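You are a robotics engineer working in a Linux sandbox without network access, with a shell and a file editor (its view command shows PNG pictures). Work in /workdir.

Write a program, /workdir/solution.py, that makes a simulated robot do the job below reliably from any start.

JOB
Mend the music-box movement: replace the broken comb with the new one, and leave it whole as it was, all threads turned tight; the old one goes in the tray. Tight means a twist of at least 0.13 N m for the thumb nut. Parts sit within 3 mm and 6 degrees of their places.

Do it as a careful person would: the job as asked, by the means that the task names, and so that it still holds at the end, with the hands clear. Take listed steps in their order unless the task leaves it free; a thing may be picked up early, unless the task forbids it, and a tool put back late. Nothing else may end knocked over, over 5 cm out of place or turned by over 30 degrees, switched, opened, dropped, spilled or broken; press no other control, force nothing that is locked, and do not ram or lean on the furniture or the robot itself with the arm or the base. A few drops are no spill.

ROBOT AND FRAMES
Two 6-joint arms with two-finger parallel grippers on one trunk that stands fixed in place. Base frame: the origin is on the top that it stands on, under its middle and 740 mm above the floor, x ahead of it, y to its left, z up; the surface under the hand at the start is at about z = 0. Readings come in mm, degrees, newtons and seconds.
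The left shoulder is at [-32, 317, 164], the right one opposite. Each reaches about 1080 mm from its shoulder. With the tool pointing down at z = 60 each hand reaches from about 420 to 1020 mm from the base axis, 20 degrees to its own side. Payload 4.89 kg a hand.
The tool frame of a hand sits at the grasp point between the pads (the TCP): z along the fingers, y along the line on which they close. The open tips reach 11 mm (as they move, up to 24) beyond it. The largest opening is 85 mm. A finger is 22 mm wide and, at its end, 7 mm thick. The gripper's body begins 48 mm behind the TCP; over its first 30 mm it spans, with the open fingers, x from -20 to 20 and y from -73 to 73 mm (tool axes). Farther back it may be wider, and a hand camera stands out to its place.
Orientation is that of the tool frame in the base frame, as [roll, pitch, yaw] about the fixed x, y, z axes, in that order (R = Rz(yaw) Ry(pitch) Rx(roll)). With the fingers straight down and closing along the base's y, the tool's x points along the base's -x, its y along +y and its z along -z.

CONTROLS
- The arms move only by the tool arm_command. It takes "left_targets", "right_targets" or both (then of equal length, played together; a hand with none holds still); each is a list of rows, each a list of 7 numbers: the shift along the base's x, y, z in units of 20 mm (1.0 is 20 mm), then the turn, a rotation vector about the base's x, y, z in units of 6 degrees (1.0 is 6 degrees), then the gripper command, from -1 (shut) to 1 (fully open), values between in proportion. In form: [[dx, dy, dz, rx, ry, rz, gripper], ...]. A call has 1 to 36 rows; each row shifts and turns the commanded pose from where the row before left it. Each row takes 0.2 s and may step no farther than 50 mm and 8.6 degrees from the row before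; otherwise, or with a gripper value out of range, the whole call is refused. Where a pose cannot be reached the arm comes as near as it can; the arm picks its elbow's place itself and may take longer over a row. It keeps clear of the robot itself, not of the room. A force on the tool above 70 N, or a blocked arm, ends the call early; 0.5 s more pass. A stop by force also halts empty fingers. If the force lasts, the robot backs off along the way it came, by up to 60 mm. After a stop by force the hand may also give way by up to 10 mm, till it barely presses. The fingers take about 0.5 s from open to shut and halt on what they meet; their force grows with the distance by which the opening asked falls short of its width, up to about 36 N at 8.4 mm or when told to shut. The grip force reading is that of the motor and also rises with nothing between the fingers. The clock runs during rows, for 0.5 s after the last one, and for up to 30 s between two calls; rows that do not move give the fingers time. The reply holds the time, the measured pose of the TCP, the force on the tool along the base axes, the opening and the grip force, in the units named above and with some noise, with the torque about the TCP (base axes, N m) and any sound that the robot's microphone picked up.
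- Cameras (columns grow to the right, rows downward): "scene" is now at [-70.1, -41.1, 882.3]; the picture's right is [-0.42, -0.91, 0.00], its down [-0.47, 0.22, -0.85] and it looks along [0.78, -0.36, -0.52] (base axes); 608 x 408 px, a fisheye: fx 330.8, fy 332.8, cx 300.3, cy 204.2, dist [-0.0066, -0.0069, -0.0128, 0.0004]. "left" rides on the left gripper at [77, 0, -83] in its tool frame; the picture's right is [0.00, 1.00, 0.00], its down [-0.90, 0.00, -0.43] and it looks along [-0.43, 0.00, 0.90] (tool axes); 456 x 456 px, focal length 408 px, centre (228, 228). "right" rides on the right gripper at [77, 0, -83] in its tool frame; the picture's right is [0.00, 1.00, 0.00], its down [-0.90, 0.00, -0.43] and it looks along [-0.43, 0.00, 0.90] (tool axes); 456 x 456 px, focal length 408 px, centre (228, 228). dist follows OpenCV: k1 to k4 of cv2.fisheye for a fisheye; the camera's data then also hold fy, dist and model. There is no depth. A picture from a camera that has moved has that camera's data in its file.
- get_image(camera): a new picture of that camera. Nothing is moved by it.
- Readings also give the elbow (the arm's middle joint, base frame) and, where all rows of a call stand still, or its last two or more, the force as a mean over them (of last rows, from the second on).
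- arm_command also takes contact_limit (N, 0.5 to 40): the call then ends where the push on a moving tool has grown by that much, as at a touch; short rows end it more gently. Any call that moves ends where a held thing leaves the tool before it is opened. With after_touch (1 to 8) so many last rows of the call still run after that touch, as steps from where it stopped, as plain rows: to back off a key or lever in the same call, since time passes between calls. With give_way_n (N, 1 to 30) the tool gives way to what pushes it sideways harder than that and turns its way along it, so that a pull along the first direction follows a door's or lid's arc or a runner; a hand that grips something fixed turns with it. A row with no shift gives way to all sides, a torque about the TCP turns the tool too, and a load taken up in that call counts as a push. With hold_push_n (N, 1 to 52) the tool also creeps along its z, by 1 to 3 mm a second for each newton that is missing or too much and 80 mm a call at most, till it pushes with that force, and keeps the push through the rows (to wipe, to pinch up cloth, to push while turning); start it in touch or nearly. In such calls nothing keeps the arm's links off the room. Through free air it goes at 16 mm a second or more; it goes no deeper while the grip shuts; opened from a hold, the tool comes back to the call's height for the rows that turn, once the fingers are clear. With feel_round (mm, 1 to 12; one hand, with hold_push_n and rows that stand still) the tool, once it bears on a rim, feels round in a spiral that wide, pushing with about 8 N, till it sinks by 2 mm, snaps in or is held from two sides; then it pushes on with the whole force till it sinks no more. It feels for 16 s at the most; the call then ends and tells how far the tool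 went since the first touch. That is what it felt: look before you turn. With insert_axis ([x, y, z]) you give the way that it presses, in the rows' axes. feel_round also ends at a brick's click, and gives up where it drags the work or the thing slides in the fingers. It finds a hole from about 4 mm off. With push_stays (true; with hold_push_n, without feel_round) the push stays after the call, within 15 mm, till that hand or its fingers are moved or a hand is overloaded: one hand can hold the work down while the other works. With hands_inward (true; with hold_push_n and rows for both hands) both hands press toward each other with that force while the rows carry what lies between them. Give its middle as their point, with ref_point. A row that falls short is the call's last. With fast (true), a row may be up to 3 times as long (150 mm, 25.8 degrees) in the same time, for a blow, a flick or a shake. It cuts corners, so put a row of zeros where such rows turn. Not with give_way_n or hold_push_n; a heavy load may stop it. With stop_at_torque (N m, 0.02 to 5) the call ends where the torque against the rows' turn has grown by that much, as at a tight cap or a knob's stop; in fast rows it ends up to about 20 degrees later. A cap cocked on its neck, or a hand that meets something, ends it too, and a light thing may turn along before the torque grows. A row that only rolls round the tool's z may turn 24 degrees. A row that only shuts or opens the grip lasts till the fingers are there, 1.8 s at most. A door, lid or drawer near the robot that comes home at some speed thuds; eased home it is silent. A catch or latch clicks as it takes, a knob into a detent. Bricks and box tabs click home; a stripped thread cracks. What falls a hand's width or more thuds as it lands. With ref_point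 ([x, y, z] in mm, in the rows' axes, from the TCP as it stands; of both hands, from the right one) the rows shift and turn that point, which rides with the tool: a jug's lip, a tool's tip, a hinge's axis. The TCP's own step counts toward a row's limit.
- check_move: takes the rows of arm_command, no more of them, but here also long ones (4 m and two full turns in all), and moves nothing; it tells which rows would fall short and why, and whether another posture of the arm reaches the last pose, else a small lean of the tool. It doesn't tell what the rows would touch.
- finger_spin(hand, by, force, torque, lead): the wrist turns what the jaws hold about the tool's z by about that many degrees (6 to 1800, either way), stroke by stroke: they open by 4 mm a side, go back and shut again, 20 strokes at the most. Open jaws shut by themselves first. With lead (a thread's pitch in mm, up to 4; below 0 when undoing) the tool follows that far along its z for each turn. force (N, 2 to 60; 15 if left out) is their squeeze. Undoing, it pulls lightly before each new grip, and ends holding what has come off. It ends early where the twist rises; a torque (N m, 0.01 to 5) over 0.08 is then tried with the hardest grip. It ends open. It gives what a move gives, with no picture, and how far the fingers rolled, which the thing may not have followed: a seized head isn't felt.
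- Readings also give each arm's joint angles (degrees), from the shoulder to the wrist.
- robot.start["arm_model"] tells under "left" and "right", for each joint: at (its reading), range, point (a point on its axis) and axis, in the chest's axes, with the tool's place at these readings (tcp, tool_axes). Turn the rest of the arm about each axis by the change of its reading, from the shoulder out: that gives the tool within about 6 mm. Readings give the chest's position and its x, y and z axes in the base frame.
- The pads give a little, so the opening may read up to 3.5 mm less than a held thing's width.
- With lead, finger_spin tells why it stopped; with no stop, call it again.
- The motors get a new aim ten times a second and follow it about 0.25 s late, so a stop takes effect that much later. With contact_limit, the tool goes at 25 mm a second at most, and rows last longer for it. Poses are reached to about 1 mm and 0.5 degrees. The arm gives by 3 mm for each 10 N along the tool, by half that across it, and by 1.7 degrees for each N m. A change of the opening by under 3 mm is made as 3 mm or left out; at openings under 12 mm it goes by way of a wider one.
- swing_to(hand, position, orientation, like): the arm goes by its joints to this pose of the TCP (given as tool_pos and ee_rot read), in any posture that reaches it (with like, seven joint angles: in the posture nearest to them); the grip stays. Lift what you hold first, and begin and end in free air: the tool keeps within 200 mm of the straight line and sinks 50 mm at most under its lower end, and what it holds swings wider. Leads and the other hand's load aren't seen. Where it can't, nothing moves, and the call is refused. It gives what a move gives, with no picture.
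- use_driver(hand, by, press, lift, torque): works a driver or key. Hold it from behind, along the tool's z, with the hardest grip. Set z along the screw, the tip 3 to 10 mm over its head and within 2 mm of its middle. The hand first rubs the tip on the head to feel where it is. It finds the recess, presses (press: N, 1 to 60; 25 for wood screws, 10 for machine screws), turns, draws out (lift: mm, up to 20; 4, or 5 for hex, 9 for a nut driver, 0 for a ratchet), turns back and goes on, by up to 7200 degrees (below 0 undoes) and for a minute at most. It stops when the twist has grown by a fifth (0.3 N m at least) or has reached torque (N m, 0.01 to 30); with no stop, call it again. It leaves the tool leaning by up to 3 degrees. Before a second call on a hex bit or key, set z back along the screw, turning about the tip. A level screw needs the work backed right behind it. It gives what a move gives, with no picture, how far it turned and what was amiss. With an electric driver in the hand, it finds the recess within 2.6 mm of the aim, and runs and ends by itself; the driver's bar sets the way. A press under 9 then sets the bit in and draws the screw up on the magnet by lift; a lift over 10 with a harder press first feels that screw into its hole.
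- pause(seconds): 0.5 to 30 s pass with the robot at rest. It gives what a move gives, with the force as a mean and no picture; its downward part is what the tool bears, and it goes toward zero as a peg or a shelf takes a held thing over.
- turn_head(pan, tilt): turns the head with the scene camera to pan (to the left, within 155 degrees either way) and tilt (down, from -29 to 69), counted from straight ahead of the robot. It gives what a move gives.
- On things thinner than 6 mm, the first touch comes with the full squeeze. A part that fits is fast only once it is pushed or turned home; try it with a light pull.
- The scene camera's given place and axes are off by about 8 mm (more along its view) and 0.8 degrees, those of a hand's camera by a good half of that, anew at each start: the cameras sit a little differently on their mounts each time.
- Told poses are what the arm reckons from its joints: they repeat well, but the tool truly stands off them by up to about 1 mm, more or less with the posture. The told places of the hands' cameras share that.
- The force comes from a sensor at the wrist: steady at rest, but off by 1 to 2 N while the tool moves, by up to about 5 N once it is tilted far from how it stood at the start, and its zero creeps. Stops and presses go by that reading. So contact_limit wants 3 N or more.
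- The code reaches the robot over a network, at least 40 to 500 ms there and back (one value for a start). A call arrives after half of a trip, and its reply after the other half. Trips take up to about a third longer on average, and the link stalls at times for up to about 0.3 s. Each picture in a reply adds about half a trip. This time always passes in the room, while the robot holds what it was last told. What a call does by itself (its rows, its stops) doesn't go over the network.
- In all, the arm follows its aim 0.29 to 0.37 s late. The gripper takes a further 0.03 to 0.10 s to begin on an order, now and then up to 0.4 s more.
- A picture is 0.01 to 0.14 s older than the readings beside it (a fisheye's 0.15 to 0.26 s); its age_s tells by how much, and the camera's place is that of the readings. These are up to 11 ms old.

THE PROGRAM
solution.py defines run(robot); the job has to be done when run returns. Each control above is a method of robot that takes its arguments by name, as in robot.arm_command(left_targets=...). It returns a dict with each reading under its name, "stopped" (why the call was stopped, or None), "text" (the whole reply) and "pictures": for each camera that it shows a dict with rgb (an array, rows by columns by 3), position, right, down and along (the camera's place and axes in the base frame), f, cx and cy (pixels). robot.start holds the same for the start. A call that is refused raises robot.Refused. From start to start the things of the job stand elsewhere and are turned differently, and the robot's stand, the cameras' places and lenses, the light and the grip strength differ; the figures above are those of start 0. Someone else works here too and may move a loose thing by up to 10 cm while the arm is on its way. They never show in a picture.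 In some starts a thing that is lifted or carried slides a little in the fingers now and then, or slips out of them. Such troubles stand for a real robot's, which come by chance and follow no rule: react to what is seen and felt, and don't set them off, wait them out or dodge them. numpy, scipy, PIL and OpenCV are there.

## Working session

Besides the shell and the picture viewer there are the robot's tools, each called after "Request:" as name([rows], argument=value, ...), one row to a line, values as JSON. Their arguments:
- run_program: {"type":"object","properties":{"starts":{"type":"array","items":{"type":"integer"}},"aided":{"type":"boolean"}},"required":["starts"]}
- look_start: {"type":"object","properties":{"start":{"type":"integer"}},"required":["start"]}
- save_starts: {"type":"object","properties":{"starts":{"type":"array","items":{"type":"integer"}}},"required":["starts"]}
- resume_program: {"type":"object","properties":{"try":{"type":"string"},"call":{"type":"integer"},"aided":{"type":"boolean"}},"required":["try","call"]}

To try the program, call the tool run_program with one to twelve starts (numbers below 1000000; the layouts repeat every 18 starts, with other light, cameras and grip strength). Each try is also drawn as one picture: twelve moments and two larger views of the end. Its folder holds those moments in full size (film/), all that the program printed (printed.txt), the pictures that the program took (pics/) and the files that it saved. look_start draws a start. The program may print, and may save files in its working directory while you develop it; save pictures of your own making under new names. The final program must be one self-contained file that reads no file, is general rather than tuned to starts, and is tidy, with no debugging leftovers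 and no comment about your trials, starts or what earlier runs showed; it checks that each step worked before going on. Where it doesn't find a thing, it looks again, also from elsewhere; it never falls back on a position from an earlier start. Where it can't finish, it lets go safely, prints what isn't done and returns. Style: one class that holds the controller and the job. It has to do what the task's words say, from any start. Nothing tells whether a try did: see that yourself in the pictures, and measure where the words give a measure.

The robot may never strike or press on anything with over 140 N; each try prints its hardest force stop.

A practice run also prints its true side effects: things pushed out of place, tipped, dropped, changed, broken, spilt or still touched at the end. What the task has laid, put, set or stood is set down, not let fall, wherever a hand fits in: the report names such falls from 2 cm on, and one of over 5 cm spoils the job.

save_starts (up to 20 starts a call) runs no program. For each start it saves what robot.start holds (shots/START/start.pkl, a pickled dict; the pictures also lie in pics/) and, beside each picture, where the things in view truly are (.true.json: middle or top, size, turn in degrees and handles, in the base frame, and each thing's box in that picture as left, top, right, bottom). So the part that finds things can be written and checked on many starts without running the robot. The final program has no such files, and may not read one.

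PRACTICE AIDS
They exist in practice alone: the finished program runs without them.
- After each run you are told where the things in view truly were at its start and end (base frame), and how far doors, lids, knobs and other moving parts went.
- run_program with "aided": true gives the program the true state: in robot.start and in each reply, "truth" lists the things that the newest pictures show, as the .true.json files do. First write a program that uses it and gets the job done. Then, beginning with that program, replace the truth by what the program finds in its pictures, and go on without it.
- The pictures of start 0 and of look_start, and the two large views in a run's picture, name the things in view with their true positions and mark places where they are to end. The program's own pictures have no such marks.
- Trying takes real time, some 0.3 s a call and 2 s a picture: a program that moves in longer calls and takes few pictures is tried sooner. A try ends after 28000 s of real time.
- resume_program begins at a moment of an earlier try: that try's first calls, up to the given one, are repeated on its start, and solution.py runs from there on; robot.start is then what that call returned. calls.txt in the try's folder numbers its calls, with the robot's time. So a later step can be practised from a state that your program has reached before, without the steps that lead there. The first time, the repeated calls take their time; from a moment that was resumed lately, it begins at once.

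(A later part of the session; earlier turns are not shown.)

```bash
cd /workdir/dev && cat p2_*.py p3_*.py
```

```text
    # ---------------------------------------------------------------- edge models
    # A model has one row for each point on an edge: the point, the edge's direction, the way out of
    # the shape, the colour contrast of the inside against the outside, and a weight.

    @staticmethod
    def segment(start, end, out, colour, weight=1.0, step=2.0):
        start, end = np.array(start, float), np.array(end, float)
        length = np.linalg.norm(end - start)
        share = np.linspace(0, 1, int(length / step) + 2)[:, None]
        rest = np.r_[(end - start) / length, out, colour, weight]
        return np.hstack([start + share * (end - start), np.tile(rest, (len(share), 1))])

    @staticmethod
    def circle(centre, radius, colour, weight=1.0, count=24, middle=0.0, span=360.0):
        angle = np.radians(middle + span * ((np.arange(count) + 0.5) / count - 0.5))
        out = np.stack([np.cos(angle), np.sin(angle), 0 * angle], 1)
        rest = np.tile(np.r_[colour, weight], (count, 1))
        return np.hstack([centre + radius * out, np.cross([0, 0, 1], out), out, rest])

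    @classmethod
    def outline(cls, xs, ys, z, colour, weight=1.0, step=2.0, inset=2.0, eye=None, foot=0.0):
        """A rectangle at height z; with eye, the silhouette of a block that stands on foot."""
        sides = []
        for sign, x, y in zip((-1, 1), xs, ys):
            level = foot if eye is not None and sign * (eye[0] - x) > 0 else z
            sides.append(cls.segment((x, ys[0] + inset, level), (x, ys[1] - inset, level),
                                     (sign, 0, 0), colour, weight, step))
            level = foot if eye is not None and sign * (eye[1] - y) > 0 else z
            sides.append(cls.segment((xs[0] + inset, y, level), (xs[1] - inset, y, level),
                                     (0, sign, 0), colour, weight, step))
        return np.vstack(sides)

    @classmethod
    def cylinder(cls, eye, radius, zs, colour, weight=1.0, count=28):
        """The silhouette of a cylinder round the z axis."""
        bearing = np.degrees(np.arctan2(eye[1], eye[0]))
        facing = 2 * np.degrees(np.arccos(radius / max(radius, np.hypot(eye[0], eye[1]))))
        edges = []
        for sign, z in zip((-1, 1), zs):
            middle, span = (bearing + 180, 360 - facing) if sign * (eye[2] - z) > 0 else (bearing, facing)
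            edges.append(cls.circle((0, 0, z), radius, colour, weight, int(count * span / 360), middle, span))
            edges[-1][:, 8] = sign
            if abs(eye[2]) < 1.5 * np.hypot(eye[0], eye[1]):
                out = cls.frame(yaw=bearing + sign * facing / 2)[:3, 0]
                ends = [radius * out + (0, 0, level) for level in (zs[0] + 1, zs[1] - 1)]
                edges.append(cls.segment(*ends, out, colour, weight))
        return np.vstack(edges)

    @staticmethod
    def beside(model, eye, radius, zs):
        """The rows of a model that are seen neither before nor behind a cylinder round the z axis."""
        sight = eye - model[:, :3]
        sight /= np.linalg.norm(sight, axis=1, keepdims=True)
        x, y, z = (model[:, :3] + np.arange(-25, 25, 0.5)[:, None, None] * sight).T
        return model[~((np.hypot(x, y) < radius) & (z > zs[0]) & (z < zs[1])).any(1)]

    @classmethod
    def fingers_model(cls, opening):
        half, tip, dark = opening / 2, cls.tip_reach(opening), np.array([-1.0, 0, 0])
        edges = []
        for s in (-1, 1):
            pad, back = s * half, s * (half + 6.42)
            edges += [cls.segment((11, back, tip - 4), (11, back, tip - 11), (0, s, 0), dark, step=1),
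                      cls.segment((9.42, pad + 2 * s, tip - 1.58), (9.42, pad + 5 * s, tip - 1.58),
                                  (0, 0, 1), dark, step=0.5),
                      cls.segment((6, pad, tip - 0.23), (-6, pad, tip - 0.23), (0, -s, 0), dark, step=1),
                      cls.segment((-11, pad, tip - 6), (-11, pad, tip - 34), (0, -s, 0), dark, step=1)]
            if opening < 70:
                edges.append(cls.segment((-11, pad + 0.6 * s, tip - 37.65), (-11, pad + 1.2 * s, tip - 37.65),
                                         (0, 0, -1), dark, step=0.5))
        return np.vstack(edges)

    @staticmethod
    def unhidden(model, eye):
        """The rows of a model in the movement's frame that the cylinder and the spring barrel do not hide."""
        points = model[:, :3]
        x, y, _ = (points + (eye - points) * ((48 - points[:, 2]) / (eye[2] - points[:, 2]))[:, None]).T
        return model[~((abs(x + 20) < 48) & (abs(y - 20) < 19) | (np.hypot(x - 58, y - 24) < 20))]

    def plate_model(self, eye):
        plate = self.outline((-79.4, 79.4), (-49.5, 49.5), 26, self.BRIGHT + self.BRASS / 2, 1, 3, 4, eye, 23.5)
        return self.unhidden(plate, eye)

    def movement_model(self, eye):
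        """From near by, the plate alone: the rounded edges of the base are less exact."""
        if eye[2] < 290:
            return self.plate_model(eye)
        base = self.outline((-99.2, 99.2), (-69.3, 69.3), 20, -self.BRIGHT - self.BRASS / 2, 0.3, 5, 6, eye, 3)
        barrel = self.circle((58, 24, 48), 17.8, self.STEEL, 0.3, 40)
        return np.vstack([self.plate_model(eye), self.unhidden(base, eye), barrel])

    def stud_tip(self, eye, x, y, z):
        return self.circle((x, y, z - 0.7), 2.35, self.STEEL, 1.5, 7, np.degrees(np.arctan2(y - eye[1], x - eye[0])), 110)

    def stud_model(self, eye, x, y, foot):
        bearing = np.arctan2(y - eye[1], x - eye[0])
        edges = [self.stud_tip(eye, x, y, self.STUD_TOP)]
        for s in (-1, 1):
            out = s * np.array([-np.sin(bearing), np.cos(bearing), 0])
            edges.append(self.segment((x, y, foot + 2) + 2.45 * out, (x, y, self.STUD_TOP - 1.5) + 2.45 * out,
                                      out, self.STEEL, step=0.9))
        return np.vstack(edges)

    def holes(self, z, filled):
        return [] if filled else [self.circle((x, 0, z), 3.1, -self.BRIGHT, count=18) for x in (-27, 27)]

    def comb_model(self, eye):
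        outline = self.outline((-41.75, 41.75), (-10.9, 34.1), 8, self.STEEL)
        return np.vstack([outline, *self.holes(8, self.new_comb.seated)])

    def old_comb_model(self, eye):
        rust = self.RED - self.BRASS / 2 - self.BRIGHT / 2
        ends = [self.segment((s * 41.5, -9, 8), (s * 41.5, 12, 8), (s, 0, 0), rust, step=0.8) for s in (-1, 1)]
        back = self.segment((-40, -11, 8 * (eye[1] > -11)), (40, -11, 8 * (eye[1] > -11)), (0, -1, 0), rust)
        return np.vstack([*ends, back, *self.holes(8, self.old_comb.seated)])

    def bar_model(self, eye):
        """In its place its ends are lost against the plate, and the studs stand in for them."""
        colour = self.BRASS + self.BRIGHT / 2
        edges = [self.segment((-38, s * 7.9, 9), (38, s * 7.9, 9), (0, s, 0), colour) for s in (-1, 1)]
        if self.bar.seated:
            return np.vstack(edges + [self.stud_tip(eye, x, 0, self.STUD_TOP - self.bar.home[2, 3]) for x in (-27, 27)])
        edges += [self.segment((s * 39.7, -6, 9), (s * 39.7, 6, 9), (s, 0, 0), colour, step=1)
                  for s in (-1, 1) if s * eye[0] < 45]
        return np.vstack(edges + self.holes(9, False))

    def nut_model(self, eye):
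        """From near above, the bore alone: it is sharp against any background."""
        bore = self.circle((0, 0, 16 * (eye[2] > 0)), 2.56, -self.BRIGHT, count=20)
        aside = np.hypot(eye[0], eye[1])
        if aside < eye[2] < 160:
            return bore
        head, collar = (10.35, (7, 16)), (6.6, (0.3, 7))
        edges = [self.beside(self.cylinder(eye, *one, self.BRASS + self.BRIGHT / 2, 0.4), eye, *other)
                 for one, other in ((head, collar), (collar, head))]
        return np.vstack(edges + [bore] * int(abs(eye[2]) > 0.7 * aside))

    def cover_model(self, eye):
        walls = self.outline((-83.5, 83.5), (-53.5, 53.5), 54.5, self.GREY, step=3, inset=8)
        knob = self.cylinder(eye, 11.6, (65.2, 76.2), self.BRASS, count=44)
        return np.vstack([walls[(walls[:, 6] == 0) | (eye[2] > 280)], knob])

    def tray_model(self, eye):
        return self.outline((-63, 63), (-45.3, 45.3), 18.3, self.RED, step=3, inset=12, eye=eye, foot=1)
    # ---------------------------------------------------------------- pictures

    def snap(self):
        """A picture from the hand's camera at rest, with the tool's pose and a mask of what is in view."""
        picture = self.robot.get_image(camera="right")["pictures"]["right"]
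        axes = Rotation.from_matrix(np.array([picture[k] for k in ("right", "down", "along")]).T)
        tool = self.tool
        tool[:3, :3] = axes.as_matrix() @ self.nominal_mount[:3, :3].T
        view = SimpleNamespace(rgb=picture["rgb"].astype(np.float32), f=picture["f"], tool=tool,
                               centre=np.array([picture["cx"], picture["cy"]]) - 0.5, opening=self.opening)
        self.mask_hand(view)
        return view

    def project(self, view, points):
        local = self.apply(np.linalg.inv(view.tool @ self.mount), points)
        return local[..., :2] / np.maximum(local[..., 2:], 1) * view.f + view.centre

    def eye_in(self, view, pose):
        return (np.linalg.inv(pose) @ view.tool @ self.mount)[:3, 3]

    def ground(self, view, pixel, z):
        """The point at height z that a pixel shows."""
        camera = view.tool @ self.mount
        sight = camera[:3, :3] @ np.r_[(pixel - view.centre) / view.f, 1]
        return camera[:3, 3] + sight * (z - camera[2, 3]) / sight[2]

    def blank(self, view, points):
        """Takes the convex hull of these points out of the view's mask."""
        cv2.fillConvexPoly(view.seen, cv2.convexHull(self.project(view, points).round().astype(np.int32)), 0)

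    def mask_hand(self, view):
        view.seen = np.zeros(view.rgb.shape[:2], np.uint8)
        view.seen[3:-3, 3:-3] = 1
        half, tip = view.opening / 2, self.tip_reach(view.opening)
        blocks = ((11.6, half - 0.6, half + 7.5, tip - 39, tip + 0.3), (11, half + 2, half + 19, tip - 55, tip - 11),
                  (19, half + 2, 80, -55, tip - 42))
        for depth, inner, outer, top, end in blocks:
            for s in (-1, 1):
                self.blank(view, self.apply(view.tool, self.corners((-depth, depth), (s * inner, s * outer), (top, end))))

    @staticmethod
    def sample(image, pixels):
        return cv2.remap(image, pixels.astype(np.float32), None, cv2.INTER_LINEAR, borderMode=cv2.BORDER_REPLICATE)

    def edges(self, view, model, pose, reach):
        """Looks for each point's edge within reach pixels. Gives the edges' places and outward normals,
        whether each was found, and whether it is in view."""
        pixel = self.project(view, self.apply(pose, model[:, :3]))
        along, out = (self.project(view, self.apply(pose, model[:, :3] + model[:, k:k + 3] / 10)) - pixel for k in (3, 6))
        along /= np.linalg.norm(along, axis=1, keepdims=True) + 1e-9
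        normal = along[:, ::-1] * [1, -1]
        normal *= np.where((normal * out).sum(1) < 0, -1, 1)[:, None]
        steps = np.arange(-reach - 3, reach + 3.1, 0.5)
        line = pixel[:, None] + steps[:, None] * normal[:, None]
        profile = sum(self.sample(view.rgb, line + k * along[:, None]) for k in (-1, 0, 1)) / 3
        slope = -2 * gaussian_filter1d(profile, 1.6, axis=1, order=1) / (profile.mean(1, keepdims=True) + 8)
        response = (slope * model[:, None, 9:12]).sum(2)
        peak = (response * np.exp(-0.5 * (steps / (1.5 * reach)) ** 2))[:, 6:-6].argmax(1) + 6
        before, top, after = (response[np.arange(len(peak)), peak + k] for k in (-1, 0, 1))
        offset = steps[peak] + np.clip(0.25 * (before - after) / np.minimum(before - 2 * top + after, -1e-6), -1, 1)
        seen = self.sample(view.seen, pixel[None])[0] > 0
        return pixel + offset[:, None] * normal, normal, seen & (top > 0.025) & (abs(offset) < reach + 0.4), seen

    def fit(self, views, shape, guess, spread, reaches=(6, 4, 3)):
        """Refines a pose on a shape's edges; spread tells how far each of its six numbers may be off.
        Gives the pose and the share of the edges in view that agree with it, in the worst direction."""
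        change, spread = np.zeros(6), np.array(spread, float)
        free = spread > 0
        tolerance = 0.7 + 0.45 * views[0].f / np.linalg.norm(self.eye_in(views[0], guess))
        for reach in reaches:
            pose = self.nudged(guess, change)
            pairs = [(view, shape(self.eye_in(view, pose))) for view in views]
            place, normal, found, seen = map(np.concatenate, zip(*(self.edges(*pair, pose, reach) for pair in pairs)))
            rows = np.vstack([model for _, model in pairs])

            def misses(values):
                change[free] = values
                trial = self.nudged(guess, change)
                pixel = np.vstack([self.project(view, self.apply(trial, model[:, :3])) for view, model in pairs])
                return ((pixel - place) * normal).sum(1)

            def cost(values):
                miss, scale = misses(values), max(reach / 3, 0.8 * tolerance)
                soft = np.sign(miss) * np.sqrt(np.log1p((miss / scale) ** 2)) * scale
                return np.r_[soft * rows[:, 12] * found, values / spread[free]]

            miss = misses(least_squares(cost, change[free], method="lm", max_nfev=150).x)
        pose, agree = self.nudged(guess, change), found & (abs(miss) < tolerance)
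        worst = eigvalsh(normal[agree].T @ normal[agree], normal[seen].T @ normal[seen] + np.eye(2) / 2)[0]
        return pose, min(worst, agree.sum() / (0.35 * len(rows) / len(views)))

    def overhead(self, view, z, xs, ys):
        """The logarithm of the picture as it lies on the plane at height z, and what of it is in view."""
        x, y = np.meshgrid(xs, ys)
        pixel = self.project(view, np.stack([x, y, np.full_like(x, z)], -1))
        blur = max(0.6, 0.5 * (xs[1] - xs[0]) * view.f / ((view.tool @ self.mount)[2, 3] - z))
        return np.log(self.sample(cv2.GaussianBlur(view.rgb, (0, 0), blur), pixel) + 8), self.sample(view.seen, pixel) > 0

    def seek(self, view, shape, guess, radius, turn):
        """Searches the plane within radius and turn of a guess for the place where a shape's edges match best."""
        eye = self.eye_in(view, guess) * [0, 0, 1]
        model = shape(eye)
        level = np.median(model[:, 2])
        size = np.linalg.norm(model[:, :2], axis=1).max()
        cell = max(1.3 * (eye[2] - level) / view.f, size / 50, radius / 200)
        half = int(size / cell) + 2
        ticks = np.arange(-half - int(radius / cell), half + int(radius / cell) + 1) * cell
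        image, seen = self.overhead(view, guess[2, 3] + level, guess[0, 3] + ticks, guess[1, 3] + ticks)
        seen = cv2.erode(seen.astype(np.uint8), np.ones((3, 3)))
        image = cv2.GaussianBlur(image, (0, 0), 1.0)
        slopes = np.stack([cv2.Sobel(image, cv2.CV_32F, *order) / -8 for order in ((1, 0), (0, 1))], 2)
        fields = []
        for colour in np.unique(model[:, 9:12], axis=0):
            field = slopes @ colour.astype(np.float32)
            field *= seen[..., None] / (np.linalg.norm(field, axis=2, keepdims=True) + 0.04)
            fields.append((field, model[(model[:, 9:12] == colour).all(1)]))
        inner = ticks[half:-half]
        best = (-np.inf, guess)
        count = int(np.radians(turn) * size / cell / 2)
        for yaw in self.yaw_of(guess) + np.linspace(-turn, turn, 2 * count + 1) * (count > 0):
            spin, score = self.frame(yaw=yaw)[:2, :2], 0
            for field, rows in fields:
                kernel = np.zeros((2 * half + 1, 2 * half + 1, 2), np.float32)
                column, row = (rows[:, :2] @ spin.T / cell).round().astype(int).T + half
                np.add.at(kernel, (row, column), rows[:, 6:8] @ spin.T)
                score = score + cv2.matchTemplate(field, kernel, cv2.TM_CCORR)
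            row, column = np.unravel_index(score.argmax(), score.shape)
            if score[row, column] > best[0]:
                best = (score[row, column],
                        self.frame(guess[0, 3] + inner[column], guess[1, 3] + inner[row], guess[2, 3], yaw))
        return best[1]

    def fit_mount(self, views):
        """Finds how the camera sits on the hand from pictures of the fingers at several openings.
        Gives the share of their edges that agree."""
        models = [self.fingers_model(view.opening) for view in views]
        self.mount = self.nominal_mount
        ticks = np.arange(-14, 14.1, 0.8)
        shifts, score = self.corners(ticks, ticks, np.arange(-12, 12.1, 2)) @ self.mount[:3, :3].T, 0
        for view, model in zip(views, models):
            view.seen[3:-3, 3:-3] = 1
            normal = self.edges(view, model, view.tool, 1)[1][::3]
            image = cv2.GaussianBlur(np.log(view.rgb[..., 0] + 8), (0, 0), 2)
            slope = np.stack([cv2.Sobel(image, cv2.CV_32F, *order) for order in ((1, 0), (0, 1))], 2)
            points = model[None, ::3, :3] - shifts[:, None]
            pixel = self.project(view, self.apply(view.tool, points))
            score = score + np.sqrt(np.clip((self.sample(slope, pixel) * normal).sum(2), 0, None)).sum(1)
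        change = np.r_[shifts[score.argmax()], 0, 0, 0, 0]
        for reach in (5, 3, 2):
            self.mount = self.nudged(self.nominal_mount, change)
            found = [self.edges(view, model, view.tool, reach) for view, model in zip(views, models)]

            def misses(values):
                self.mount = self.nudged(self.nominal_mount, values)
                parts = [(((self.project(view, self.apply(view.tool, model[:, :3])) - place) * normal).sum(1)
                          + values[6])[good] for view, model, (place, normal, good, _) in zip(views, models, found)]
                return np.concatenate(parts + [values[3:] * [1, 1, 1, 2]])

            change = least_squares(misses, change, loss="soft_l1", f_scale=0.3).x
        return (abs(misses(change)[:-4]) < 0.8).sum() / sum(edges[3].sum() for edges in found)
```

```bash
cd /workdir/dev && cat p4_*.py p5_*.py
```

```text
    # ---------------------------------------------------------------- motion

    @property
    def tool(self):
        roll, pitch, yaw = self.reading["right_ee_rot"]
        return self.frame(*self.reading["right_tool_pos"], yaw, pitch, roll)

    @property
    def opening(self):
        return self.reading["right_opening"]

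    @property
    def clear_height(self):
        """The height of the TCP at which the hand and its load pass over everything of the job."""
        if self.held is self.cover or self.cover.pose is None:
            return 170.0
        return max(118.0, self.cover.pose[2, 3] + 113)

    def play(self, steps, rest=1, **options):
        """Plays steps (a shift and a turn each), then rests. Tells whether nothing stopped the hand."""
        steps = np.array([*steps, *np.zeros((rest, 6))]) / [20, 20, 20, 6, 6, 6]
        rows = np.column_stack([steps, np.full(len(steps), self.jaws / 42.5 - 1)]).tolist()
        for first in range(0, len(rows), 36):
            self.reading = self.robot.arm_command(right_targets=rows[first:first + 36], **options)
            if self.held and (self.opening < self.held.grip.width - 5 or "left the tool" in str(self.reading["stopped"])):
                self.lose_hold()
            if self.reading["stopped"]:
                return False
        return True

    def is_at(self, target):
        shift, turn = self.gap(self.tool, target)
        return np.linalg.norm(shift) < 4 and np.linalg.norm(turn) < 2.5

    def glide(self, target, pace, **options):
        """Goes straight toward a pose by pace mm a row. Tells whether nothing stopped the hand."""
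        for _ in range(2):
            shift, turn = self.gap(self.tool, target)
            count = int(max(np.linalg.norm(shift) / pace, np.linalg.norm(turn) / 8)) + 1
            if not self.play([np.r_[shift, turn] / count] * count, **options):
                return False
            if self.is_at(target):
                break
        return True

    def move(self, target):
        if not self.glide(target, 20 if self.held else 35):
            raise RuntimeError(f"the hand was stopped: {self.reading['stopped']}")

    def feel(self, target, pace=1.5, limit=4):
        """Goes slowly toward a pose till it touches. Gives the way that was left."""
        self.glide(target, pace, contact_limit=limit)
        return self.gap(self.tool, target)[0] @ target[:3, 2]

    def lower(self, target):
        """Goes to a pose near the work that is expected to be free."""
        if not self.glide(target, 5, contact_limit=6):
            self.give_way()
        if not self.is_at(target):
            raise RuntimeError("the hand does not reach its aim")

    def give_way(self):
        """Notes on the map that something stands under a finger tip, and gives up the move."""
        tips = self.apply(self.tool, self.finger_tips(self.opening, self.opening))
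        self.heights[self.cells(tips)] = np.maximum(self.heights[self.cells(tips)], tips[:, 2] + 2)
        raise RuntimeError("something is in the hand's way")

    def rise(self):
        tool = self.tool
        if tool[2, 3] < self.clear_height - 3:
            self.move(self.backed(tool, (tool[2, 3] - self.clear_height) / tool[2, 2]))

    def travel(self, target):
        """Goes up, and over to the clear height above a pose, or to the pose itself if it is higher."""
        self.rise()
        target = self.backed(target, max(0, (target[2, 3] - self.clear_height) / target[2, 2]))
        now, then = self.yaw_of(self.tool), self.yaw_of(target)
        if abs(then - now) > 150:
            self.move(self.downward(*self.tool[:3, 3], (now + then) / 2))
        self.move(target)

    def settle(self, target):
        """Works off the last tenths of a millimetre; the detour carries them through the arm's dead band."""
        for _ in range(3):
            shift, turn = self.gap(self.tool, target)
            askew = np.linalg.norm(turn) > 0.6 or abs(turn[2]) > 0.35
            if np.hypot(*shift[:2]) < 0.45 and not askew:
                return
            detour = np.array([0, 0, 1.5, 0, 0, 0.7 * askew])
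            if not self.play([np.r_[shift, turn * askew] + detour, -detour], rest=2):
                raise RuntimeError(f"the hand was stopped: {self.reading['stopped']}")

    def set_jaws(self, opening):
        self.jaws = opening
        self.play([], rest=3)

    def shoulder_turn(self, x, y):
        """The reading of the arm's first joint with the fingers down at this place."""
        x, y = x - self.ARM_AXIS[0], y - self.ARM_AXIS[1]
        return np.degrees(np.arctan2(y, x) - np.arcsin(np.minimum(1, 133 / np.hypot(x, y))))

    def wrist_turn(self, tool):
        """The reading that the wrist's last joint needs for this pose."""
        return self.shoulder_turn(*tool[:2, 3]) - self.yaw_of(tool)

    def reaching(self, point, yaw=0.0):
        """A tool pose at a point with the fingers down, or leaning outward as far as the distance calls for."""
        x, y = point[:2] - self.ARM_AXIS
        bearing, lean = np.degrees(np.arctan2(y, x)), np.clip((np.hypot(x, y) - 875) / 4.5, 0, 35)
        return self.frame(*point, bearing, -lean) @ self.downward(yaw=yaw - bearing)

    # ---------------------------------------------------------------- finding things

    @property
    def table_z(self):
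        """The table's height as the arm reckons it."""
        return np.median(self.table_levels)

    def look(self):
        """A picture with the load of the hand masked out."""
        view = self.snap()
        view.with_load = view.seen.copy()
        if self.held:
            self.blank(view, self.apply(view.tool @ self.held.hold, self.held.solid * 1.05))
        return view

    def survey_poses(self, y):
        return [self.downward(454, y, 392, lean=25.5), self.downward(674, y, 392, lean=25.5),
                self.downward(740, y + 20, 340)]

    def survey(self, poses):
        views = []
        for pose in poses:
            self.travel(pose)
            views.append(self.look())
        return views

    def brass_spots(self, view):
        """The middle pixels of the patches of brass that are about as large as a thumb nut."""
        image = np.log(cv2.GaussianBlur(view.rgb, (0, 0), 1) + 8)
        brass = (view.seen > 0) & ((image - self.wood) @ [0, 1, -1] > 0.25)
        _, _, stats, middles = cv2.connectedComponentsWithStats(brass.astype(np.uint8))
        areas = stats[:, cv2.CC_STAT_AREA] * ((view.tool @ self.mount)[2, 3] / view.f) ** 2
        return middles[(areas > 150) & (areas < 1000)]

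    def guesses(self, view, thing):
        """Rough poses of a thing in a picture: on the table and, if it has been handled, on the movement."""
        middle, radius = self.ground(view, view.centre, 0), 0.6 * (view.tool @ self.mount)[2, 3]
        areas = [(middle, level, radius) for level in thing.levels]
        if thing.hold is not None:
            areas += [(self.movement.pose[:3, 3], level, 100) for level in (24, 40, 55)]
            yield self.movement.pose @ thing.home
        for centre, level, radius in areas:
            yield self.seek(view, thing.shape, self.frame(*centre[:2], self.table_z + level), radius, thing.period / 2)
        if thing.period == 0:
            for pixel, level, (tilt, middle) in product(self.brass_spots(view), (0, 22), self.NUT_RESTS):
                for yaw in range(0, 360, 45) if tilt % 180 else (0,):
                    point = self.ground(view, pixel, self.table_z + level + middle)
                    yield self.frame(*point, yaw, tilt) @ self.frame(z=-10)

    def match(self, views, thing):
        """Searches whole pictures for a thing, leaving out the parts that it could be taken for.
        Tells whether it was found."""
        for view, other in product(views, self.things):
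            if other is not thing and other.home is not None and other.pose is not None:
                if not other.seated or other.period == thing.period == 0:
                    self.blank(view, self.apply(other.pose, other.solid))
        fits = [self.fit(views, thing.shape, guess, (5, 5, 0, 0, 0, 15), (8, 5, 3))
                for view in views for guess in self.guesses(view, thing)]
        fits.sort(key=lambda item: -item[1])
        found = [(pose, quality) for pose, quality in fits if pose[2, 3] < 15]
        for guess in [pose for pose, _ in fits if pose[2, 3] > 15][:8]:
            pose, quality = self.fit(views, thing.shape, guess, (5, 5, 8, 8, 8, 10), (16, 10, 6, 4, 3))
            found.append((pose, quality - 0.08))
        pose, quality = max(found, key=lambda item: item[1])
        if quality > self.SURE:
            self.update(thing, pose)
        return quality > self.SURE

    def update(self, thing, pose):
        thing.pose = pose
        if thing is self.movement:
            for part in self.things:
                if part.seated:
                    part.pose = pose @ part.home

    def search(self, thing):
        """Looks for a thing in its place, round where it was, then everywhere; for a part, once more from near by."""
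        if thing.hold is not None and self.sits(thing):
            return
        rounds = [self.survey_poses(y) for y in (-400, -330, -480)]
        if thing.pose is not None:
            x, y = np.clip(thing.pose[:2, 3], (420, -540), (670, -340))
            rounds.insert(0, [self.downward(x + ahead, y, 290, lean=25.5) for ahead in (-30, 70)])
        for poses in rounds:
            if not self.match(self.survey(poses), thing):
                continue
            if thing.home is not None:
                x, y, z = self.apply(thing.pose, thing.box).mean(0)
                near = [self.downward(x + ahead, y, z + 3.5 * thing.room[0] ** 0.8 + 95) for ahead in (-35, 25)]
                if not self.match(self.survey(near), thing):
                    continue
                thing.seated = self.at_home(thing, thing.pose)
            thing.lost = False
            return
        raise RuntimeError(f"the {thing.name} is not to be seen")

    def at_home(self, thing, pose):
        """Whether a part at this pose is in its place; a nut may be anywhere along its stud's thread."""
        offset = np.linalg.inv(self.movement.pose @ thing.home) @ pose
        if thing.period:
            turn = (self.yaw_of(offset) + thing.period / 2) % thing.period - thing.period / 2
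        else:
            turn, offset[2, 3] = 0, offset[2, 3] - np.clip(offset[2, 3], -2, thing.rests[1])
        return np.linalg.norm(offset[:3, 3]) < thing.slack and max(abs(turn), self.tilt_of(offset)) < 3

    def sits(self, thing):
        """Whether a picture from above shows a part in its place; if not, it is marked as lost."""
        last, thing.seated = thing.pose, True
        self.update(self.movement, self.movement.pose)
        view = self.find(self.movement, lambda: self.choose_grip(thing))
        spread = (2, 2, 0, 0, 0, 2) if thing.period else (0.5, 0.5, 5, 0, 0, 0)
        pose, quality = self.fit([view], thing.shape, thing.pose, spread, (9, 6, 4, 3))
        thing.seated = quality > self.SURE and self.at_home(thing, pose)
        thing.pose, thing.lost = pose if thing.seated else last, not thing.seated
        return thing.seated

    def lies_free(self, thing):
        return thing.pose[2, 3] < 15 and self.tilt_of(thing.pose) < 3

    def refine(self, view, thing, reaches=(6, 4, 3)):
        """Measures a thing's pose in a near picture. Tells whether it is there, and else marks it as lost."""
        pose, quality = self.fit([view], thing.shape, thing.pose, (5, 5, 0, 0, 0, 5), reaches)
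        thing.lost = quality < self.SURE
        if not thing.lost:
            self.update(thing, self.gauge(view, pose) if thing is self.movement else pose)
        return not thing.lost

    def gauge(self, view, pose):
        """Makes the movement's pose more exact: its height by all pictures so far, its place by the bare studs."""
        def shape(eye):
            studs = [self.stud_model(eye, *stud, 53 if self.bar.seated else 44)
                     for stud, nut in zip(self.STUDS, self.nuts)
                     if not nut.seated and (self.bar.seated or not self.new_comb.seated)]
            return np.vstack([self.plate_model(eye), *studs])

        free, quality = self.fit([view], self.plate_model, pose, (2, 2, 2, 0, 0, 2), (4, 3))
        if quality > 0.9:
            self.table_levels.append(free[2, 3])
        return self.fit([view], shape, self.at_height(pose, self.table_z), (2, 2, 0, 0, 0, 2), (4, 3))[0]

    def find(self, thing, vantage):
        """Measures a thing from above the tool pose that vantage() gives, and follows it if it was moved.
        Gives the picture."""
        for _ in range(3):
            if thing.lost:
                self.search(thing)
            self.travel(vantage())
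            view = self.look()
            if self.refine(view, thing, (12, 7, 4, 3)):
                return view
        raise RuntimeError(f"the {thing.name} is not found")

    def measure_hold(self, view):
        """Where the load lies in the hand if it is as deep and as level as it was taken, and how well that fits."""
        view = SimpleNamespace(**{**vars(view), "seen": view.with_load})
        pose, quality = self.fit([view], self.held.shape, view.tool @ self.held.hold, (2, 2, 0, 0, 0, 2))
        return np.linalg.inv(view.tool) @ pose, quality

    def tray_is_filled(self):
        """Whether a comb's worth of the tray's floor is not red."""
        self.find(self.tray, lambda: self.backed(self.reaching(self.tray.pose[:3, 3]), 150))
        view = self.look()
        points = self.apply(self.tray.pose, self.corners(range(-54, 55, 2), range(-36, 37, 2), [18]))
        pixels = self.project(view, points)[None]
        red = np.log(self.sample(view.rgb, pixels) + 8) @ [1, -2, 1]
        red = red[self.sample(view.seen, pixels) > 0]
        return 0.15 < (red < np.percentile(red, 80) - 0.35).mean()

    # ---------------------------------------------------------------- room on the table

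    def map_table(self, views):
        """Notes the table's colour, and which cells of the map are bare; all else counts as rising steeply."""
        maps = [self.overhead(view, 0, self.map_x, self.map_y) for view in views]
        maps = [(image, cv2.erode(seen.astype(np.uint8), np.ones((9, 9))) > 0) for image, seen in maps]
        self.wood = np.median(np.vstack([image[seen] for image, seen in maps]), axis=0)
        hues = [cv2.medianBlur(image[..., 0] - image[..., 2], 3) for image, _ in maps]
        wood = np.median(np.concatenate([hue[seen] for hue, (_, seen) in zip(hues, maps)]))
        other = np.any([seen & (abs(hue - wood - 0.03) > 0.1) for hue, (_, seen) in zip(hues, maps)], axis=0)
        unknown = other | ~np.any([seen for _, seen in maps], axis=0)
        self.heights = np.minimum(3 * self.CELL * cv2.distanceTransform(unknown.astype(np.uint8), cv2.DIST_L2, 5), 270)

    def cells(self, points):
        """The map's rows and columns at these points."""
        return tuple(np.clip(((points[:, k] - ticks[0]) / self.CELL).round().astype(int), 0, len(ticks) - 1)
                     for k, ticks in ((1, self.map_y), (0, self.map_x)))

    def footprint(self, pose, half_sides):
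        """The cells of the map that a rectangle covers."""
        x, y = np.meshgrid(self.map_x, self.map_y)
        flat = self.frame(*pose[:2, 3], 0, self.yaw_of(pose))
        local = self.apply(np.linalg.inv(flat), np.stack([x, y, 0 * x], 2))
        return (abs(local[..., :2]) <= np.add(half_sides, self.CELL / 2)).all(2)

    def others(self, thing):
        return [other for other in self.things if other is not thing and other.pose is not None]

    def free_spot(self, thing, room):
        """A pose on the table for a thing, near the movement and with space for the hand all round its room."""
        free = self.heights == 0
        for other in self.others(thing):
            if not other.seated:
                free &= ~self.footprint(other.pose, other.room)
        space = cv2.distanceTransform(free.astype(np.uint8), cv2.DIST_L2, 5) * self.CELL
        x, y = np.meshgrid(self.map_x, self.map_y)
        near = self.apply(self.movement.pose, thing.home[:3, 3]) if self.movement.pose is not None else (550, -400)
        reach = np.hypot(x - self.ARM_AXIS[0], y - self.ARM_AXIS[1])
        cost = (np.hypot(x - near[0], y - near[1]) + 20 * np.maximum(0, abs(reach - 560) - 240)
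                + 8 * np.maximum(0, -28 - self.shoulder_turn(x, y)))
        wanted = 25 if max(room) > 50 else 45
        options = []
        for yaw in (0, 30, -30, 60, -60, 90) if room[0] != room[1] else (0,):
            shape = self.footprint(self.frame(self.map_x[30], self.map_y[30], 0, yaw), room)[:61, :61]
            clearance = cv2.erode(space, shape.astype(np.uint8), borderValue=0)
            costs = np.where(clearance < 4, np.inf, cost + np.maximum(0, wanted - clearance) ** 2 + abs(yaw) / 3)
            cell = costs.argmin()
            options.append((costs.flat[cell], x.flat[cell], y.flat[cell], yaw))
        cost, x, y, yaw = min(options)
        if not np.isfinite(cost):
            raise RuntimeError(f"there is no room on the table for the {thing.name}")
        return self.frame(x, y, self.table_z, yaw)

    def clashes(self, thing, points):
        """How deep each of these points lies in the things round a thing."""
        surface = cv2.dilate(self.heights, np.ones((2, 2)))[self.cells(points)].astype(float)
        for other in self.others(thing):
            x, y, _ = self.apply(np.linalg.inv(other.pose), points).T
            for x0, x1, y0, y1, top in other.blocks:
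                inside = (x > x0 - 1.5) & (x < x1 + 1.5) & (y > y0 - 1.5) & (y < y1 + 1.5)
                surface[inside] = np.maximum(surface[inside], other.pose[2, 3] + top)
        return np.clip(surface - points[:, 2] - 0.5, 0, 10)
```

```bash
cd /workdir/dev && cat p6_*.py tail.py devtail.py fault.py
```

```text
    # ---------------------------------------------------------------- handling

    def grasps(self, thing):
        """The ways to take a thing, each as its drawback, its grip and the tool's pose."""
        tilt = self.tilt_of(thing.pose)
        if thing.period == 0 and tilt > 30:
            head = self.apply(thing.pose, thing.grips[0].point)
            toward = np.degrees(np.arctan2(thing.pose[1, 2], thing.pose[0, 2]))
            for bearing in (toward,) if tilt < 150 else range(0, 360, 30):
                leaning = self.downward(*head, bearing + 180, -np.clip(tilt - 55, 0, 25))
                yield abs(bearing - 180) / 360, thing.grips[0], leaning @ self.frame(3, 0, -20.5)
                yield 3, thing.grips[0], self.backed(self.downward(*head, bearing), 19)
            return
        turns = (0, 180) if thing.period or thing.seated else range(0, 360, 15)
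        ways = product(range(len(thing.grips)), (0, 0.5, 1), (0, -1, 1)) if not thing.seated else [(0, 0, 0)]
        for (rank, higher, aside), turn in product(ways, turns):
            grip = thing.grips[rank]
            tool = thing.pose @ self.frame(*grip.point, grip.yaw + turn) @ self.frame(aside * grip.slide)
            across = tool[:3, 1]
            down = (across[2] * across - (0, 0, 1)) / np.hypot(*across[:2])
            tool[:3, :3] = np.column_stack([np.cross(across, down), across, down])
            awkward = turn if thing.period == 360 else abs(self.yaw_of(tool) - 5)
            yield (awkward / 90 + 8 * rank + 4 * higher + 3 * abs(aside) + 40 * across[2] ** 2, grip,
                   self.backed(tool, grip.depth + higher * grip.spare))

    def choose_grip(self, thing):
        """Settles on the way to take a thing that suits the wrist and leaves the hand room. Gives the tool's pose."""
        def cost(way):
            drawback, grip, tool = way
            half, tip = grip.jaws / 2, self.tip_reach(grip.jaws)
            hand = np.vstack([self.finger_tips(grip.width, grip.jaws),
                              self.corners((-11, 0, 11), (-half - 19, half + 19), [tip - 20]),
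                              self.corners((-20, 0, 20), (-70, 70), [-45]), self.corners((65, 100), (-22, 22), [-60])])
            clash = 0 if thing.seated else self.clashes(thing, self.apply(tool, hand)).sum()
            return drawback + clash + 1000 * (abs(self.wrist_turn(tool)) > 163 or tool[2, 2] > -0.75)

        _, thing.grip, tool = min(self.grasps(thing), key=cost)
        thing.grasp, self.jaws = np.linalg.inv(thing.pose) @ tool, thing.grip.jaws
        return tool

    def approach(self, thing):
        """Brings the open fingers round a thing."""
        self.rise()
        host = self.movement if thing.seated else thing
        self.find(host, lambda: self.choose_grip(thing))
        entry = self.tip_reach(thing.grip.jaws) - self.apply(np.linalg.inv(thing.grasp), thing.box)[:, 2].min() + 2.5
        self.lower(self.backed(thing.pose @ thing.grasp, entry + 8))
        view = self.look()
        self.refine(view, host)
        if thing.seated:
            pose, quality = self.fit([view], thing.shape, thing.pose, (1, 1, 0, 0, 0, thing.period > 0))
            if quality > self.SURE and self.at_home(thing, pose):
                thing.pose, host.lost = pose, False
        if host.lost:
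            raise RuntimeError(f"the {host.name} is not where it was")
        target = thing.pose @ thing.grasp
        self.lower(self.backed(target, entry))
        if thing.grip.jaws - thing.grip.width < 6:
            self.settle(self.backed(target, entry))
        if self.feel(target) > (2 if thing.seated else 3.5):
            self.give_way()

    def spin(self, nut, **options):
        """Turns a nut for one call. Gives why that stopped."""
        self.reading = self.robot.finger_spin(hand="right", force=30, **options)
        self.jaws = min(self.opening, self.OPEN)
        nut.turned += self.reading["fingers rolled"]
        why = self.reading["stopped"] or ""
        if "nothing" in why:
            nut.seated, nut.lost = False, True
            raise RuntimeError("the thumb nut is not between the fingers")
        return why

    def unscrew(self, nut):
        nut.hold = np.linalg.inv(nut.grasp)
        if not any("come off" in self.spin(nut, by=-1800, lead=-self.PITCH) for _ in range(7)):
            raise RuntimeError("the thumb nut does not come off")
        nut.turned = 0
        self.take_hold(nut, nut.hold)

    def take_hold(self, thing, hold):
        """Checks that the shut fingers hold the thing, notes how, and lifts it."""
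        if not -3.5 < self.opening - thing.grip.width < 2:
            thing.lost = not thing.seated
            self.set_jaws(thing.grip.jaws)
            raise RuntimeError(f"the fingers missed the {thing.name}")
        self.held, self.jaws, thing.hold = thing, 0.0, hold
        thing.hold, thing.seated = self.measure_hold(self.look())[0], False
        self.glide(self.nudged(self.tool, [0, 0, thing.entry + 4, 0, 0, 0]), 3)

    def pick(self, thing):
        if self.held is thing:
            return
        self.approach(thing)
        if thing.seated and thing.period == 0:
            self.unscrew(thing)
        else:
            self.set_jaws(0.0)
            self.take_hold(thing, np.linalg.inv(self.tool) @ thing.pose)

    def release(self):
        thing, self.held = self.held, None
        thing.pose = self.tool @ thing.hold
        self.set_jaws(thing.grip.jaws)

    def lose_hold(self):
        thing = self.held
        thing.lost = True
        self.release()
        raise RuntimeError(f"the {thing.name} slipped out of the fingers")

    def withdraw(self):
        self.glide(self.backed(self.tool, 25), 4)

    def carry_pose(self, pose):
        """The tool pose that brings the load to a pose, or to one that looks the same and suits the wrist better."""
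        turns = {0: range(0, 360, 10), 180: (0, 180), 360: (0,)}[self.held.period]
        tools = [pose @ self.frame(yaw=turn) @ np.linalg.inv(self.held.hold) for turn in turns]
        wanted = self.yaw_of(pose) + 90 * (self.held.period == 0 and pose[2, 3] > 40)
        return min(tools, key=lambda tool: abs(self.yaw_of(tool) - wanted))

    def touch_down(self, tool, level):
        """Lowers the load in this attitude of the tool until it rests. Gives how far over level that was."""
        lowest = self.apply(tool @ self.held.hold, self.held.box)[:, 2].min()
        z = tool[2, 3] + level - lowest
        self.travel(self.at_height(tool, max(self.clear_height, z + 40)))
        if self.glide(self.at_height(tool, z + 12), 5, contact_limit=4):
            self.feel(self.at_height(tool, z - 8))
        return self.tool[2, 3] - z

    def park(self):
        """Sets the load down where it lay, or else on a free spot of the table."""
        thing, last = self.held, np.inf
        spot = thing.pose if self.lies_free(thing) else self.free_spot(thing, thing.room)
        for _ in range(4):
            early = self.touch_down(self.carry_pose(spot), spot[2, 3])
            # A load that has slid down touches early, but by as much at any spot.
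            if early < 7 or abs(early - last) < 1.5:
                self.release()
                thing.pose = self.frame(*thing.pose[:2, 3], spot[2, 3], self.yaw_of(thing.pose))
                self.withdraw()
                if not self.refine(self.look(), thing, (12, 7, 4, 3)):
                    raise RuntimeError(f"the {thing.name} does not stand where it was put")
                return
            self.heights[self.footprint(spot, thing.room)] += 1
            spot, last = self.free_spot(thing, thing.room), early
        raise RuntimeError(f"the {thing.name} cannot be set down")

    def stand_up(self):
        """Pitches the load toward upright and sets it down; if its top points away from the camera, only turns it."""
        thing = self.held
        spot = self.free_spot(thing, (80, 45))
        if thing.hold[0, 2] > -0.3:
            tool = spot @ self.downward(x=-35, lean=min(55, 180 - self.tilt_of(thing.hold)))
        else:
            tool = self.downward(*spot[:3, 3], -140)
        self.touch_down(tool, self.table_z)
        self.release()
        thing.lost = True
        self.withdraw()

    def put_down(self):
        if self.held and self.tilt_of(self.held.hold) < 160:
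            self.stand_up()
        elif self.held:
            self.park()

    def insert(self, thing):
        """Brings the load over its place on the movement and lowers it onto its guides."""
        def seat():
            return self.carry_pose(self.movement.pose @ thing.home)

        def sinks_in():
            left = self.feel(self.at_height(self.tool, target[2, 3] - 3)) - 3
            return thing.rests[0] < left < thing.rests[1]

        self.find(self.movement, seat)
        self.lower(self.backed(seat(), thing.entry + 26))
        view = self.look()
        hold, quality = self.measure_hold(view)
        if quality < 0.4 or np.linalg.norm(self.gap(thing.hold, hold)[0]) > 0.4 + thing.slack / 6:
            self.park()
            raise RuntimeError(f"the {thing.name} has slid in the fingers")
        thing.hold = hold
        if not self.refine(view, self.movement, (4, 3)):
            raise RuntimeError("the movement is not where it was")
        target = seat()
        self.lower(self.backed(target, thing.entry + 4))
        self.settle(self.backed(target, thing.entry + 4))
        if not sinks_in():
            self.play([], rest=2, hold_push_n=6, feel_round=3)
            if not sinks_in():
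                self.park()
                raise RuntimeError(f"the {thing.name} does not go into its place")
        self.play([], rest=8, hold_push_n=4)

    # ---------------------------------------------------------------- the job's steps

    def prepare(self):
        """Maps the table, calibrates the camera over a bare part of it, and finds the things."""
        self.move(self.at_height(self.tool, max(self.tool[2, 3], 340)))
        self.move(self.downward(450, -420, 340))
        views = self.survey(self.survey_poses(-400))
        self.map_table(views)
        x, y = self.free_spot(self.cover, self.cover.room)[:2, 3]
        self.travel(self.downward(x - 15, y, 45))
        self.lower(self.downward(x - 15, y, 45))
        fingers = []
        for opening in (30, 60, self.OPEN):
            self.set_jaws(opening)
            fingers.append(self.snap())
        if self.fit_mount(fingers) < 0.7:
            raise RuntimeError("the camera cannot be calibrated")
        for view in views:
            self.mask_hand(view)
        self.map_table(views)
        for thing in (self.movement, self.new_comb, self.tray):
            if not self.match(views, thing):
                self.search(thing)
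            fringe = self.footprint(thing.pose, np.add(thing.room, 30))
            self.heights[fringe] = np.minimum(self.heights[fringe], 1)

    def take_off(self, thing):
        """Gets a part to stand level on the table."""
        for _ in range(6):
            self.put_down()
            if thing.lost:
                self.search(thing)
            if self.lies_free(thing):
                return
            self.pick(thing)
        raise RuntimeError(f"the {thing.name} does not come to stand level")

    def take_up(self, thing):
        """Takes a part so that it lies level in the hand."""
        self.take_off(thing)
        self.pick(thing)
        if not self.lies_free(thing):
            raise RuntimeError(f"the {thing.name} lay askew")

    def tray_pose(self):
        """The tool pose that holds the comb lengthwise over the tray's middle."""
        tools = [self.tray.pose @ self.frame(yaw=turn) @ self.frame(0, -11.5, 4) @ np.linalg.inv(self.held.hold)
                 for turn in (0, 180)]
        tool = min(tools, key=lambda tool: abs(self.yaw_of(tool) - 60))
        leaning = self.reaching(tool[:3, 3], self.yaw_of(tool))
        leaning[:2, 3] += 15 * leaning[:2, 2]
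        leaning[2, 3] += self.table_z + 4 - self.apply(leaning @ self.held.hold, self.held.box)[:, 2].min()
        return leaning

    def discard(self, comb):
        if comb.lost and self.tray_is_filled():
            return
        self.pick(comb)
        self.find(self.tray, self.tray_pose)
        target = self.tray_pose()
        self.lower(self.backed(target, 30))
        if self.feel(self.backed(target, -4)) > 20:
            raise RuntimeError("the old comb does not go into the tray")
        self.release()
        self.withdraw()
        comb.lost = not self.tray_is_filled()
        if comb.lost:
            raise RuntimeError("the old comb is not in the tray")

    def put_on(self, thing):
        if thing.lost:
            self.search(thing)
        if thing.seated:
            return
        self.take_up(thing)
        self.insert(thing)
        self.release()
        self.withdraw()
        if not self.sits(thing):
            raise RuntimeError(f"the {thing.name} does not sit in its place")

    def screw_on(self, nut):
        if nut.lost:
            self.search(nut)
        if nut.seated:
            self.approach(nut)
        else:
            self.take_up(nut)
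            self.insert(nut)
            self.held, nut.seated = None, True
        tight = any("torque" in self.spin(nut, by=1800, lead=self.PITCH, torque=self.TWIST) for _ in range(5))
        if not tight or nut.turned < 1400:
            nut.pose = self.movement.pose @ nut.home
            self.unscrew(nut)
            self.park()
            raise RuntimeError("the thumb nut does not run down its thread")
        self.set_jaws(nut.grip.jaws)
        self.withdraw()

    def steps(self):
        return [("finding the parts", self.prepare),
                ("taking the cover off", self.take_off, self.cover),
                *(("undoing a thumb nut", self.take_off, nut) for nut in self.nuts),
                ("taking the clamp bar off", self.take_off, self.bar),
                ("laying the old comb in the tray", self.discard, self.old_comb),
                ("fitting the new comb", self.put_on, self.new_comb),
                ("fitting the clamp bar", self.put_on, self.bar),
                *(("tightening a thumb nut", self.screw_on, nut) for nut in self.nuts),
                ("putting the cover back", self.put_on, self.cover)]

    def attempt(self, step, *things):
        for _ in range(8):
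            try:
                step(*things)
                return True
            except (RuntimeError, self.robot.Refused) as trouble:
                print(f"Trying again: {trouble}.")
        return False

    def mend(self):
        steps = self.steps()
        while steps and self.attempt(*steps[0][1:]):
            steps.pop(0)
        self.attempt(self.put_down)
        self.attempt(self.rise)
        print("Not done: " + "; ".join(step[0] for step in steps) if steps else "The movement is mended.")


def run(robot):
    CombRepair(robot).mend()
import pickle, time, base64, traceback, re
np.set_printoptions(suppress=True, linewidth=200, precision=2)
class Spy:
    def __init__(s, robot, job):
        s._r, s._j, s.n = robot, job, 0
        s.start, s.Refused = robot.start, robot.Refused
    def __getattr__(s, name):
        def call(**kw):
            j = s._j[0]
            try: r = getattr(s._r, name)(**kw)
            except s.Refused as e: s.n += 1; j.note(f'  #{s.n} {name} REFUSED {e}'); raise
            s.n += 1
            if r.get('truth'): j.truth = r['truth']
            if name == 'finger_spin' and 'fingers rolled' not in r:
                j.note(f'NOKEY {list(r)}'); r['fingers rolled'] = float(re.search(r'fingers rolled: (\S+)', r['text'])[1])
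            if name != 'get_image' and 'right_tool_pos' in r:
                extra = {k: v for k, v in kw.items() if k not in ('right_targets', 'hand')}
                j.note(f"  #{s.n} {name[:6]} t{r['clock']} {r['right_tool_pos']} {r['right_ee_rot']} F{r['right_wrist_force']} T{r['right_ft_torque']} o{r['right_opening']} g{r['right_grasp_force']} {extra or ''} {'STOP '+r['stopped'] if r['stopped'] else ''}")
                more = [l for l in r['text'].split('\n') if l and not l.startswith(('left', 'right_', 'chest', 'head', 'clock', 'truth', 'stopped'))]
                if more and (name != 'arm_command' or 'hold_push_n' in kw or any('sound' in l or 'heard' in l for l in more)): j.note('     ' + ' | '.join(more)[:500])
            return r
        return call
def xyzy(T): return np.r_[T[:3, 3], CombRepair.yaw_of(T)]
KEEP = ('pose', 'lost', 'seated', 'hold', 'turned', 'grip', 'grasp')
class Dev(CombRepair):
    def __init__(s, robot):
        box = [s]; s.logf = open('log.txt', 'w'); s.nview = 0; s.fits = []; s.truth = None; s.nstep = 0; s.quiet = 0
        super().__init__(Spy(robot, box))
    def note(s, t): s.logf.write(t + '\n'); s.logf.flush()
    def snap(s):
        v = super().snap(); s.nview += 1; v.n = s.nview
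        pickle.dump({**{k: x for k, x in vars(v).items() if k not in ('rgb', 'seen')}, 'png': cv2.imencode('.png', v.rgb.astype(np.uint8))[1], 'mount': s.mount, 'truth': s.truth, 'held': s.held and (s.held.name, s.held.hold), 'state': s.state(False)}, open(f'v{v.n}.pkl', 'wb'))
        s.note(f'  view {v.n} at {xyzy(v.tool)}')
        return v
    def record(s, views, shape, p):
        for view in views: s.fits.append((view.n, shape(s.eye_in(view, p)), p, np.packbits(view.seen), s.mount, shape.__name__))
    def fit(s, views, shape, guess, spread, *a, **k):
        p, q = super().fit(views, shape, guess, spread, *a, **k)
        if not s.quiet:
            s.note(f'    fit v{views[0].n} {shape.__name__} -> {xyzy(p)} q {q:.2f} moved {xyzy(np.linalg.inv(guess) @ p)}'); s.record(views, shape, p)
        else: s.best = max(s.best, q)
        return p, q
    def match(s, views, thing):
        s.quiet, s.best, t = 1, 0, time.process_time()
        try: r = super().match(views, thing)
        finally: s.quiet = 0
        s.note(f'    match {[v.n for v in views]} {thing.name} {r} best {s.best:.2f} ({time.process_time() - t:.0f}s)' + (f' {xyzy(thing.pose)} tilt {s.tilt_of(thing.pose):.0f}' if r else ''))
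        if r: s.record(views, thing.shape, thing.pose)
        return r
    def measure_hold(s, view):
        h, q = super().measure_hold(view); s.note(f'    hold {h[:3, 3]} was {s.held.hold[:3, 3]} turn {s.gap(s.held.hold, h)[1]}'); return h, q
    def fit_mount(s, views):
        r = super().fit_mount(views); s.note(f'  mount {r:.2f}'); return r
    def feel(s, *a, **k):
        r = super().feel(*a, **k); s.note(f'    feel left {r:.2f}'); return r
    def tray_is_filled(s):
        r = super().tray_is_filled(); s.note(f'    tray filled {r}'); return r
    def choose_grip(s, t):
        r = super().choose_grip(t); s.note(f'    grip {t.name} jaws {t.grip.jaws} at {t.grasp[:3, 3]} yaw {s.yaw_of(r):.0f} lean {180 - s.tilt_of(r):.0f}'); return r
    def free_spot(s, thing, room):
        r = super().free_spot(thing, room); s.note(f'  spot {thing.name} {xyzy(r)}'); return r
    def state(s, full=True):
        idx = [i for i, t in enumerate(s.things) if t is s.held]
        return dict(things=[{k: v for k, v in vars(t).items() if k in KEEP} for t in s.things], mount=s.mount, table_levels=list(s.table_levels), wood=s.wood,
                    heights=cv2.imencode('.png', np.minimum(s.heights, 255).astype(np.uint8))[1] if full and s.heights is not None else None, jaws=s.jaws, held=idx, step=s.nstep, call=s.robot.n)
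    def restore(s, st):
        for t, d in zip(s.things, st['things']): vars(t).update(d)
        s.mount, s.jaws, s.nstep, s.robot.n, s.table_levels, s.wood = (st[k] for k in ('mount', 'jaws', 'step', 'call', 'table_levels', 'wood'))
        s.heights = cv2.imdecode(st['heights'], 0).astype(np.float32); s.held = s.things[st['held'][0]] if st['held'] else None
    def steps(s):
        def wrap(i, name, f):
            def g(*a):
                s.nstep = i; s.note(f'STEP {i} {name} call {s.robot.n}')
                pickle.dump(s.state(), open(f'state{i}_{s.robot.n}.pkl', 'wb'))
                try: return f(*a)
                except Exception as e: s.note(f'TROUBLE {e!r}'); raise
            return g
        return [(st[0], wrap(i, st[0], st[1]), *st[2:]) for i, st in enumerate(super().steps())][s.nstep:LAST]
def run(robot):
    j = Dev(robot)
    if STATE: j.restore(pickle.loads(base64.b64decode(STATE)))
    try: EXPERIMENT(j) if EXPERIMENT else j.mend()
    finally: pickle.dump((j.fits, j.state()), open('fits.pkl', 'wb'))
DROPS = {1: .25, 2: .5, 3: .5, 4: .3, 5: .5, 6: .3, 7: .3, 8: .4, 9: .4, 10: .3}
def EXPERIMENT(j):
    rng = np.random.default_rng(int(j.robot.start['pictures']['right']['rgb'][::7, ::7].sum()))
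    fuses = {k: rng.uniform(25, 130) for k, p in DROPS.items() if rng.random() < p}
    j.note(f'FUSES {fuses}')
    play = j.play
    def faulty(steps, rest=1, **o):
        if j.held and j.nstep in fuses and not o:
            for i, st in enumerate(steps):
                fuses[j.nstep] -= np.linalg.norm(st[:3])
                if fuses[j.nstep] < 0:
                    del fuses[j.nstep]
                    S = np.array([*steps[:i + 2], *np.zeros((6, 6))])[:i + 6] / [20, 20, 20, 6, 6, 6]
                    g = np.full(len(S), -1.0); g[max(0, i - 1):i + 2] = min(1, (j.held.grip.width + 5) / 42.5 - 1)
                    j.note(f'INJECT {j.held.name}'); print('inject', j.nstep, j.held.name)
                    j.reading = j.robot.arm_command(right_targets=np.column_stack([S, g]).tolist())
                    return play([], rest=2)
        return play(steps, rest, **o)
    j.play = faulty
    j.mend()
```

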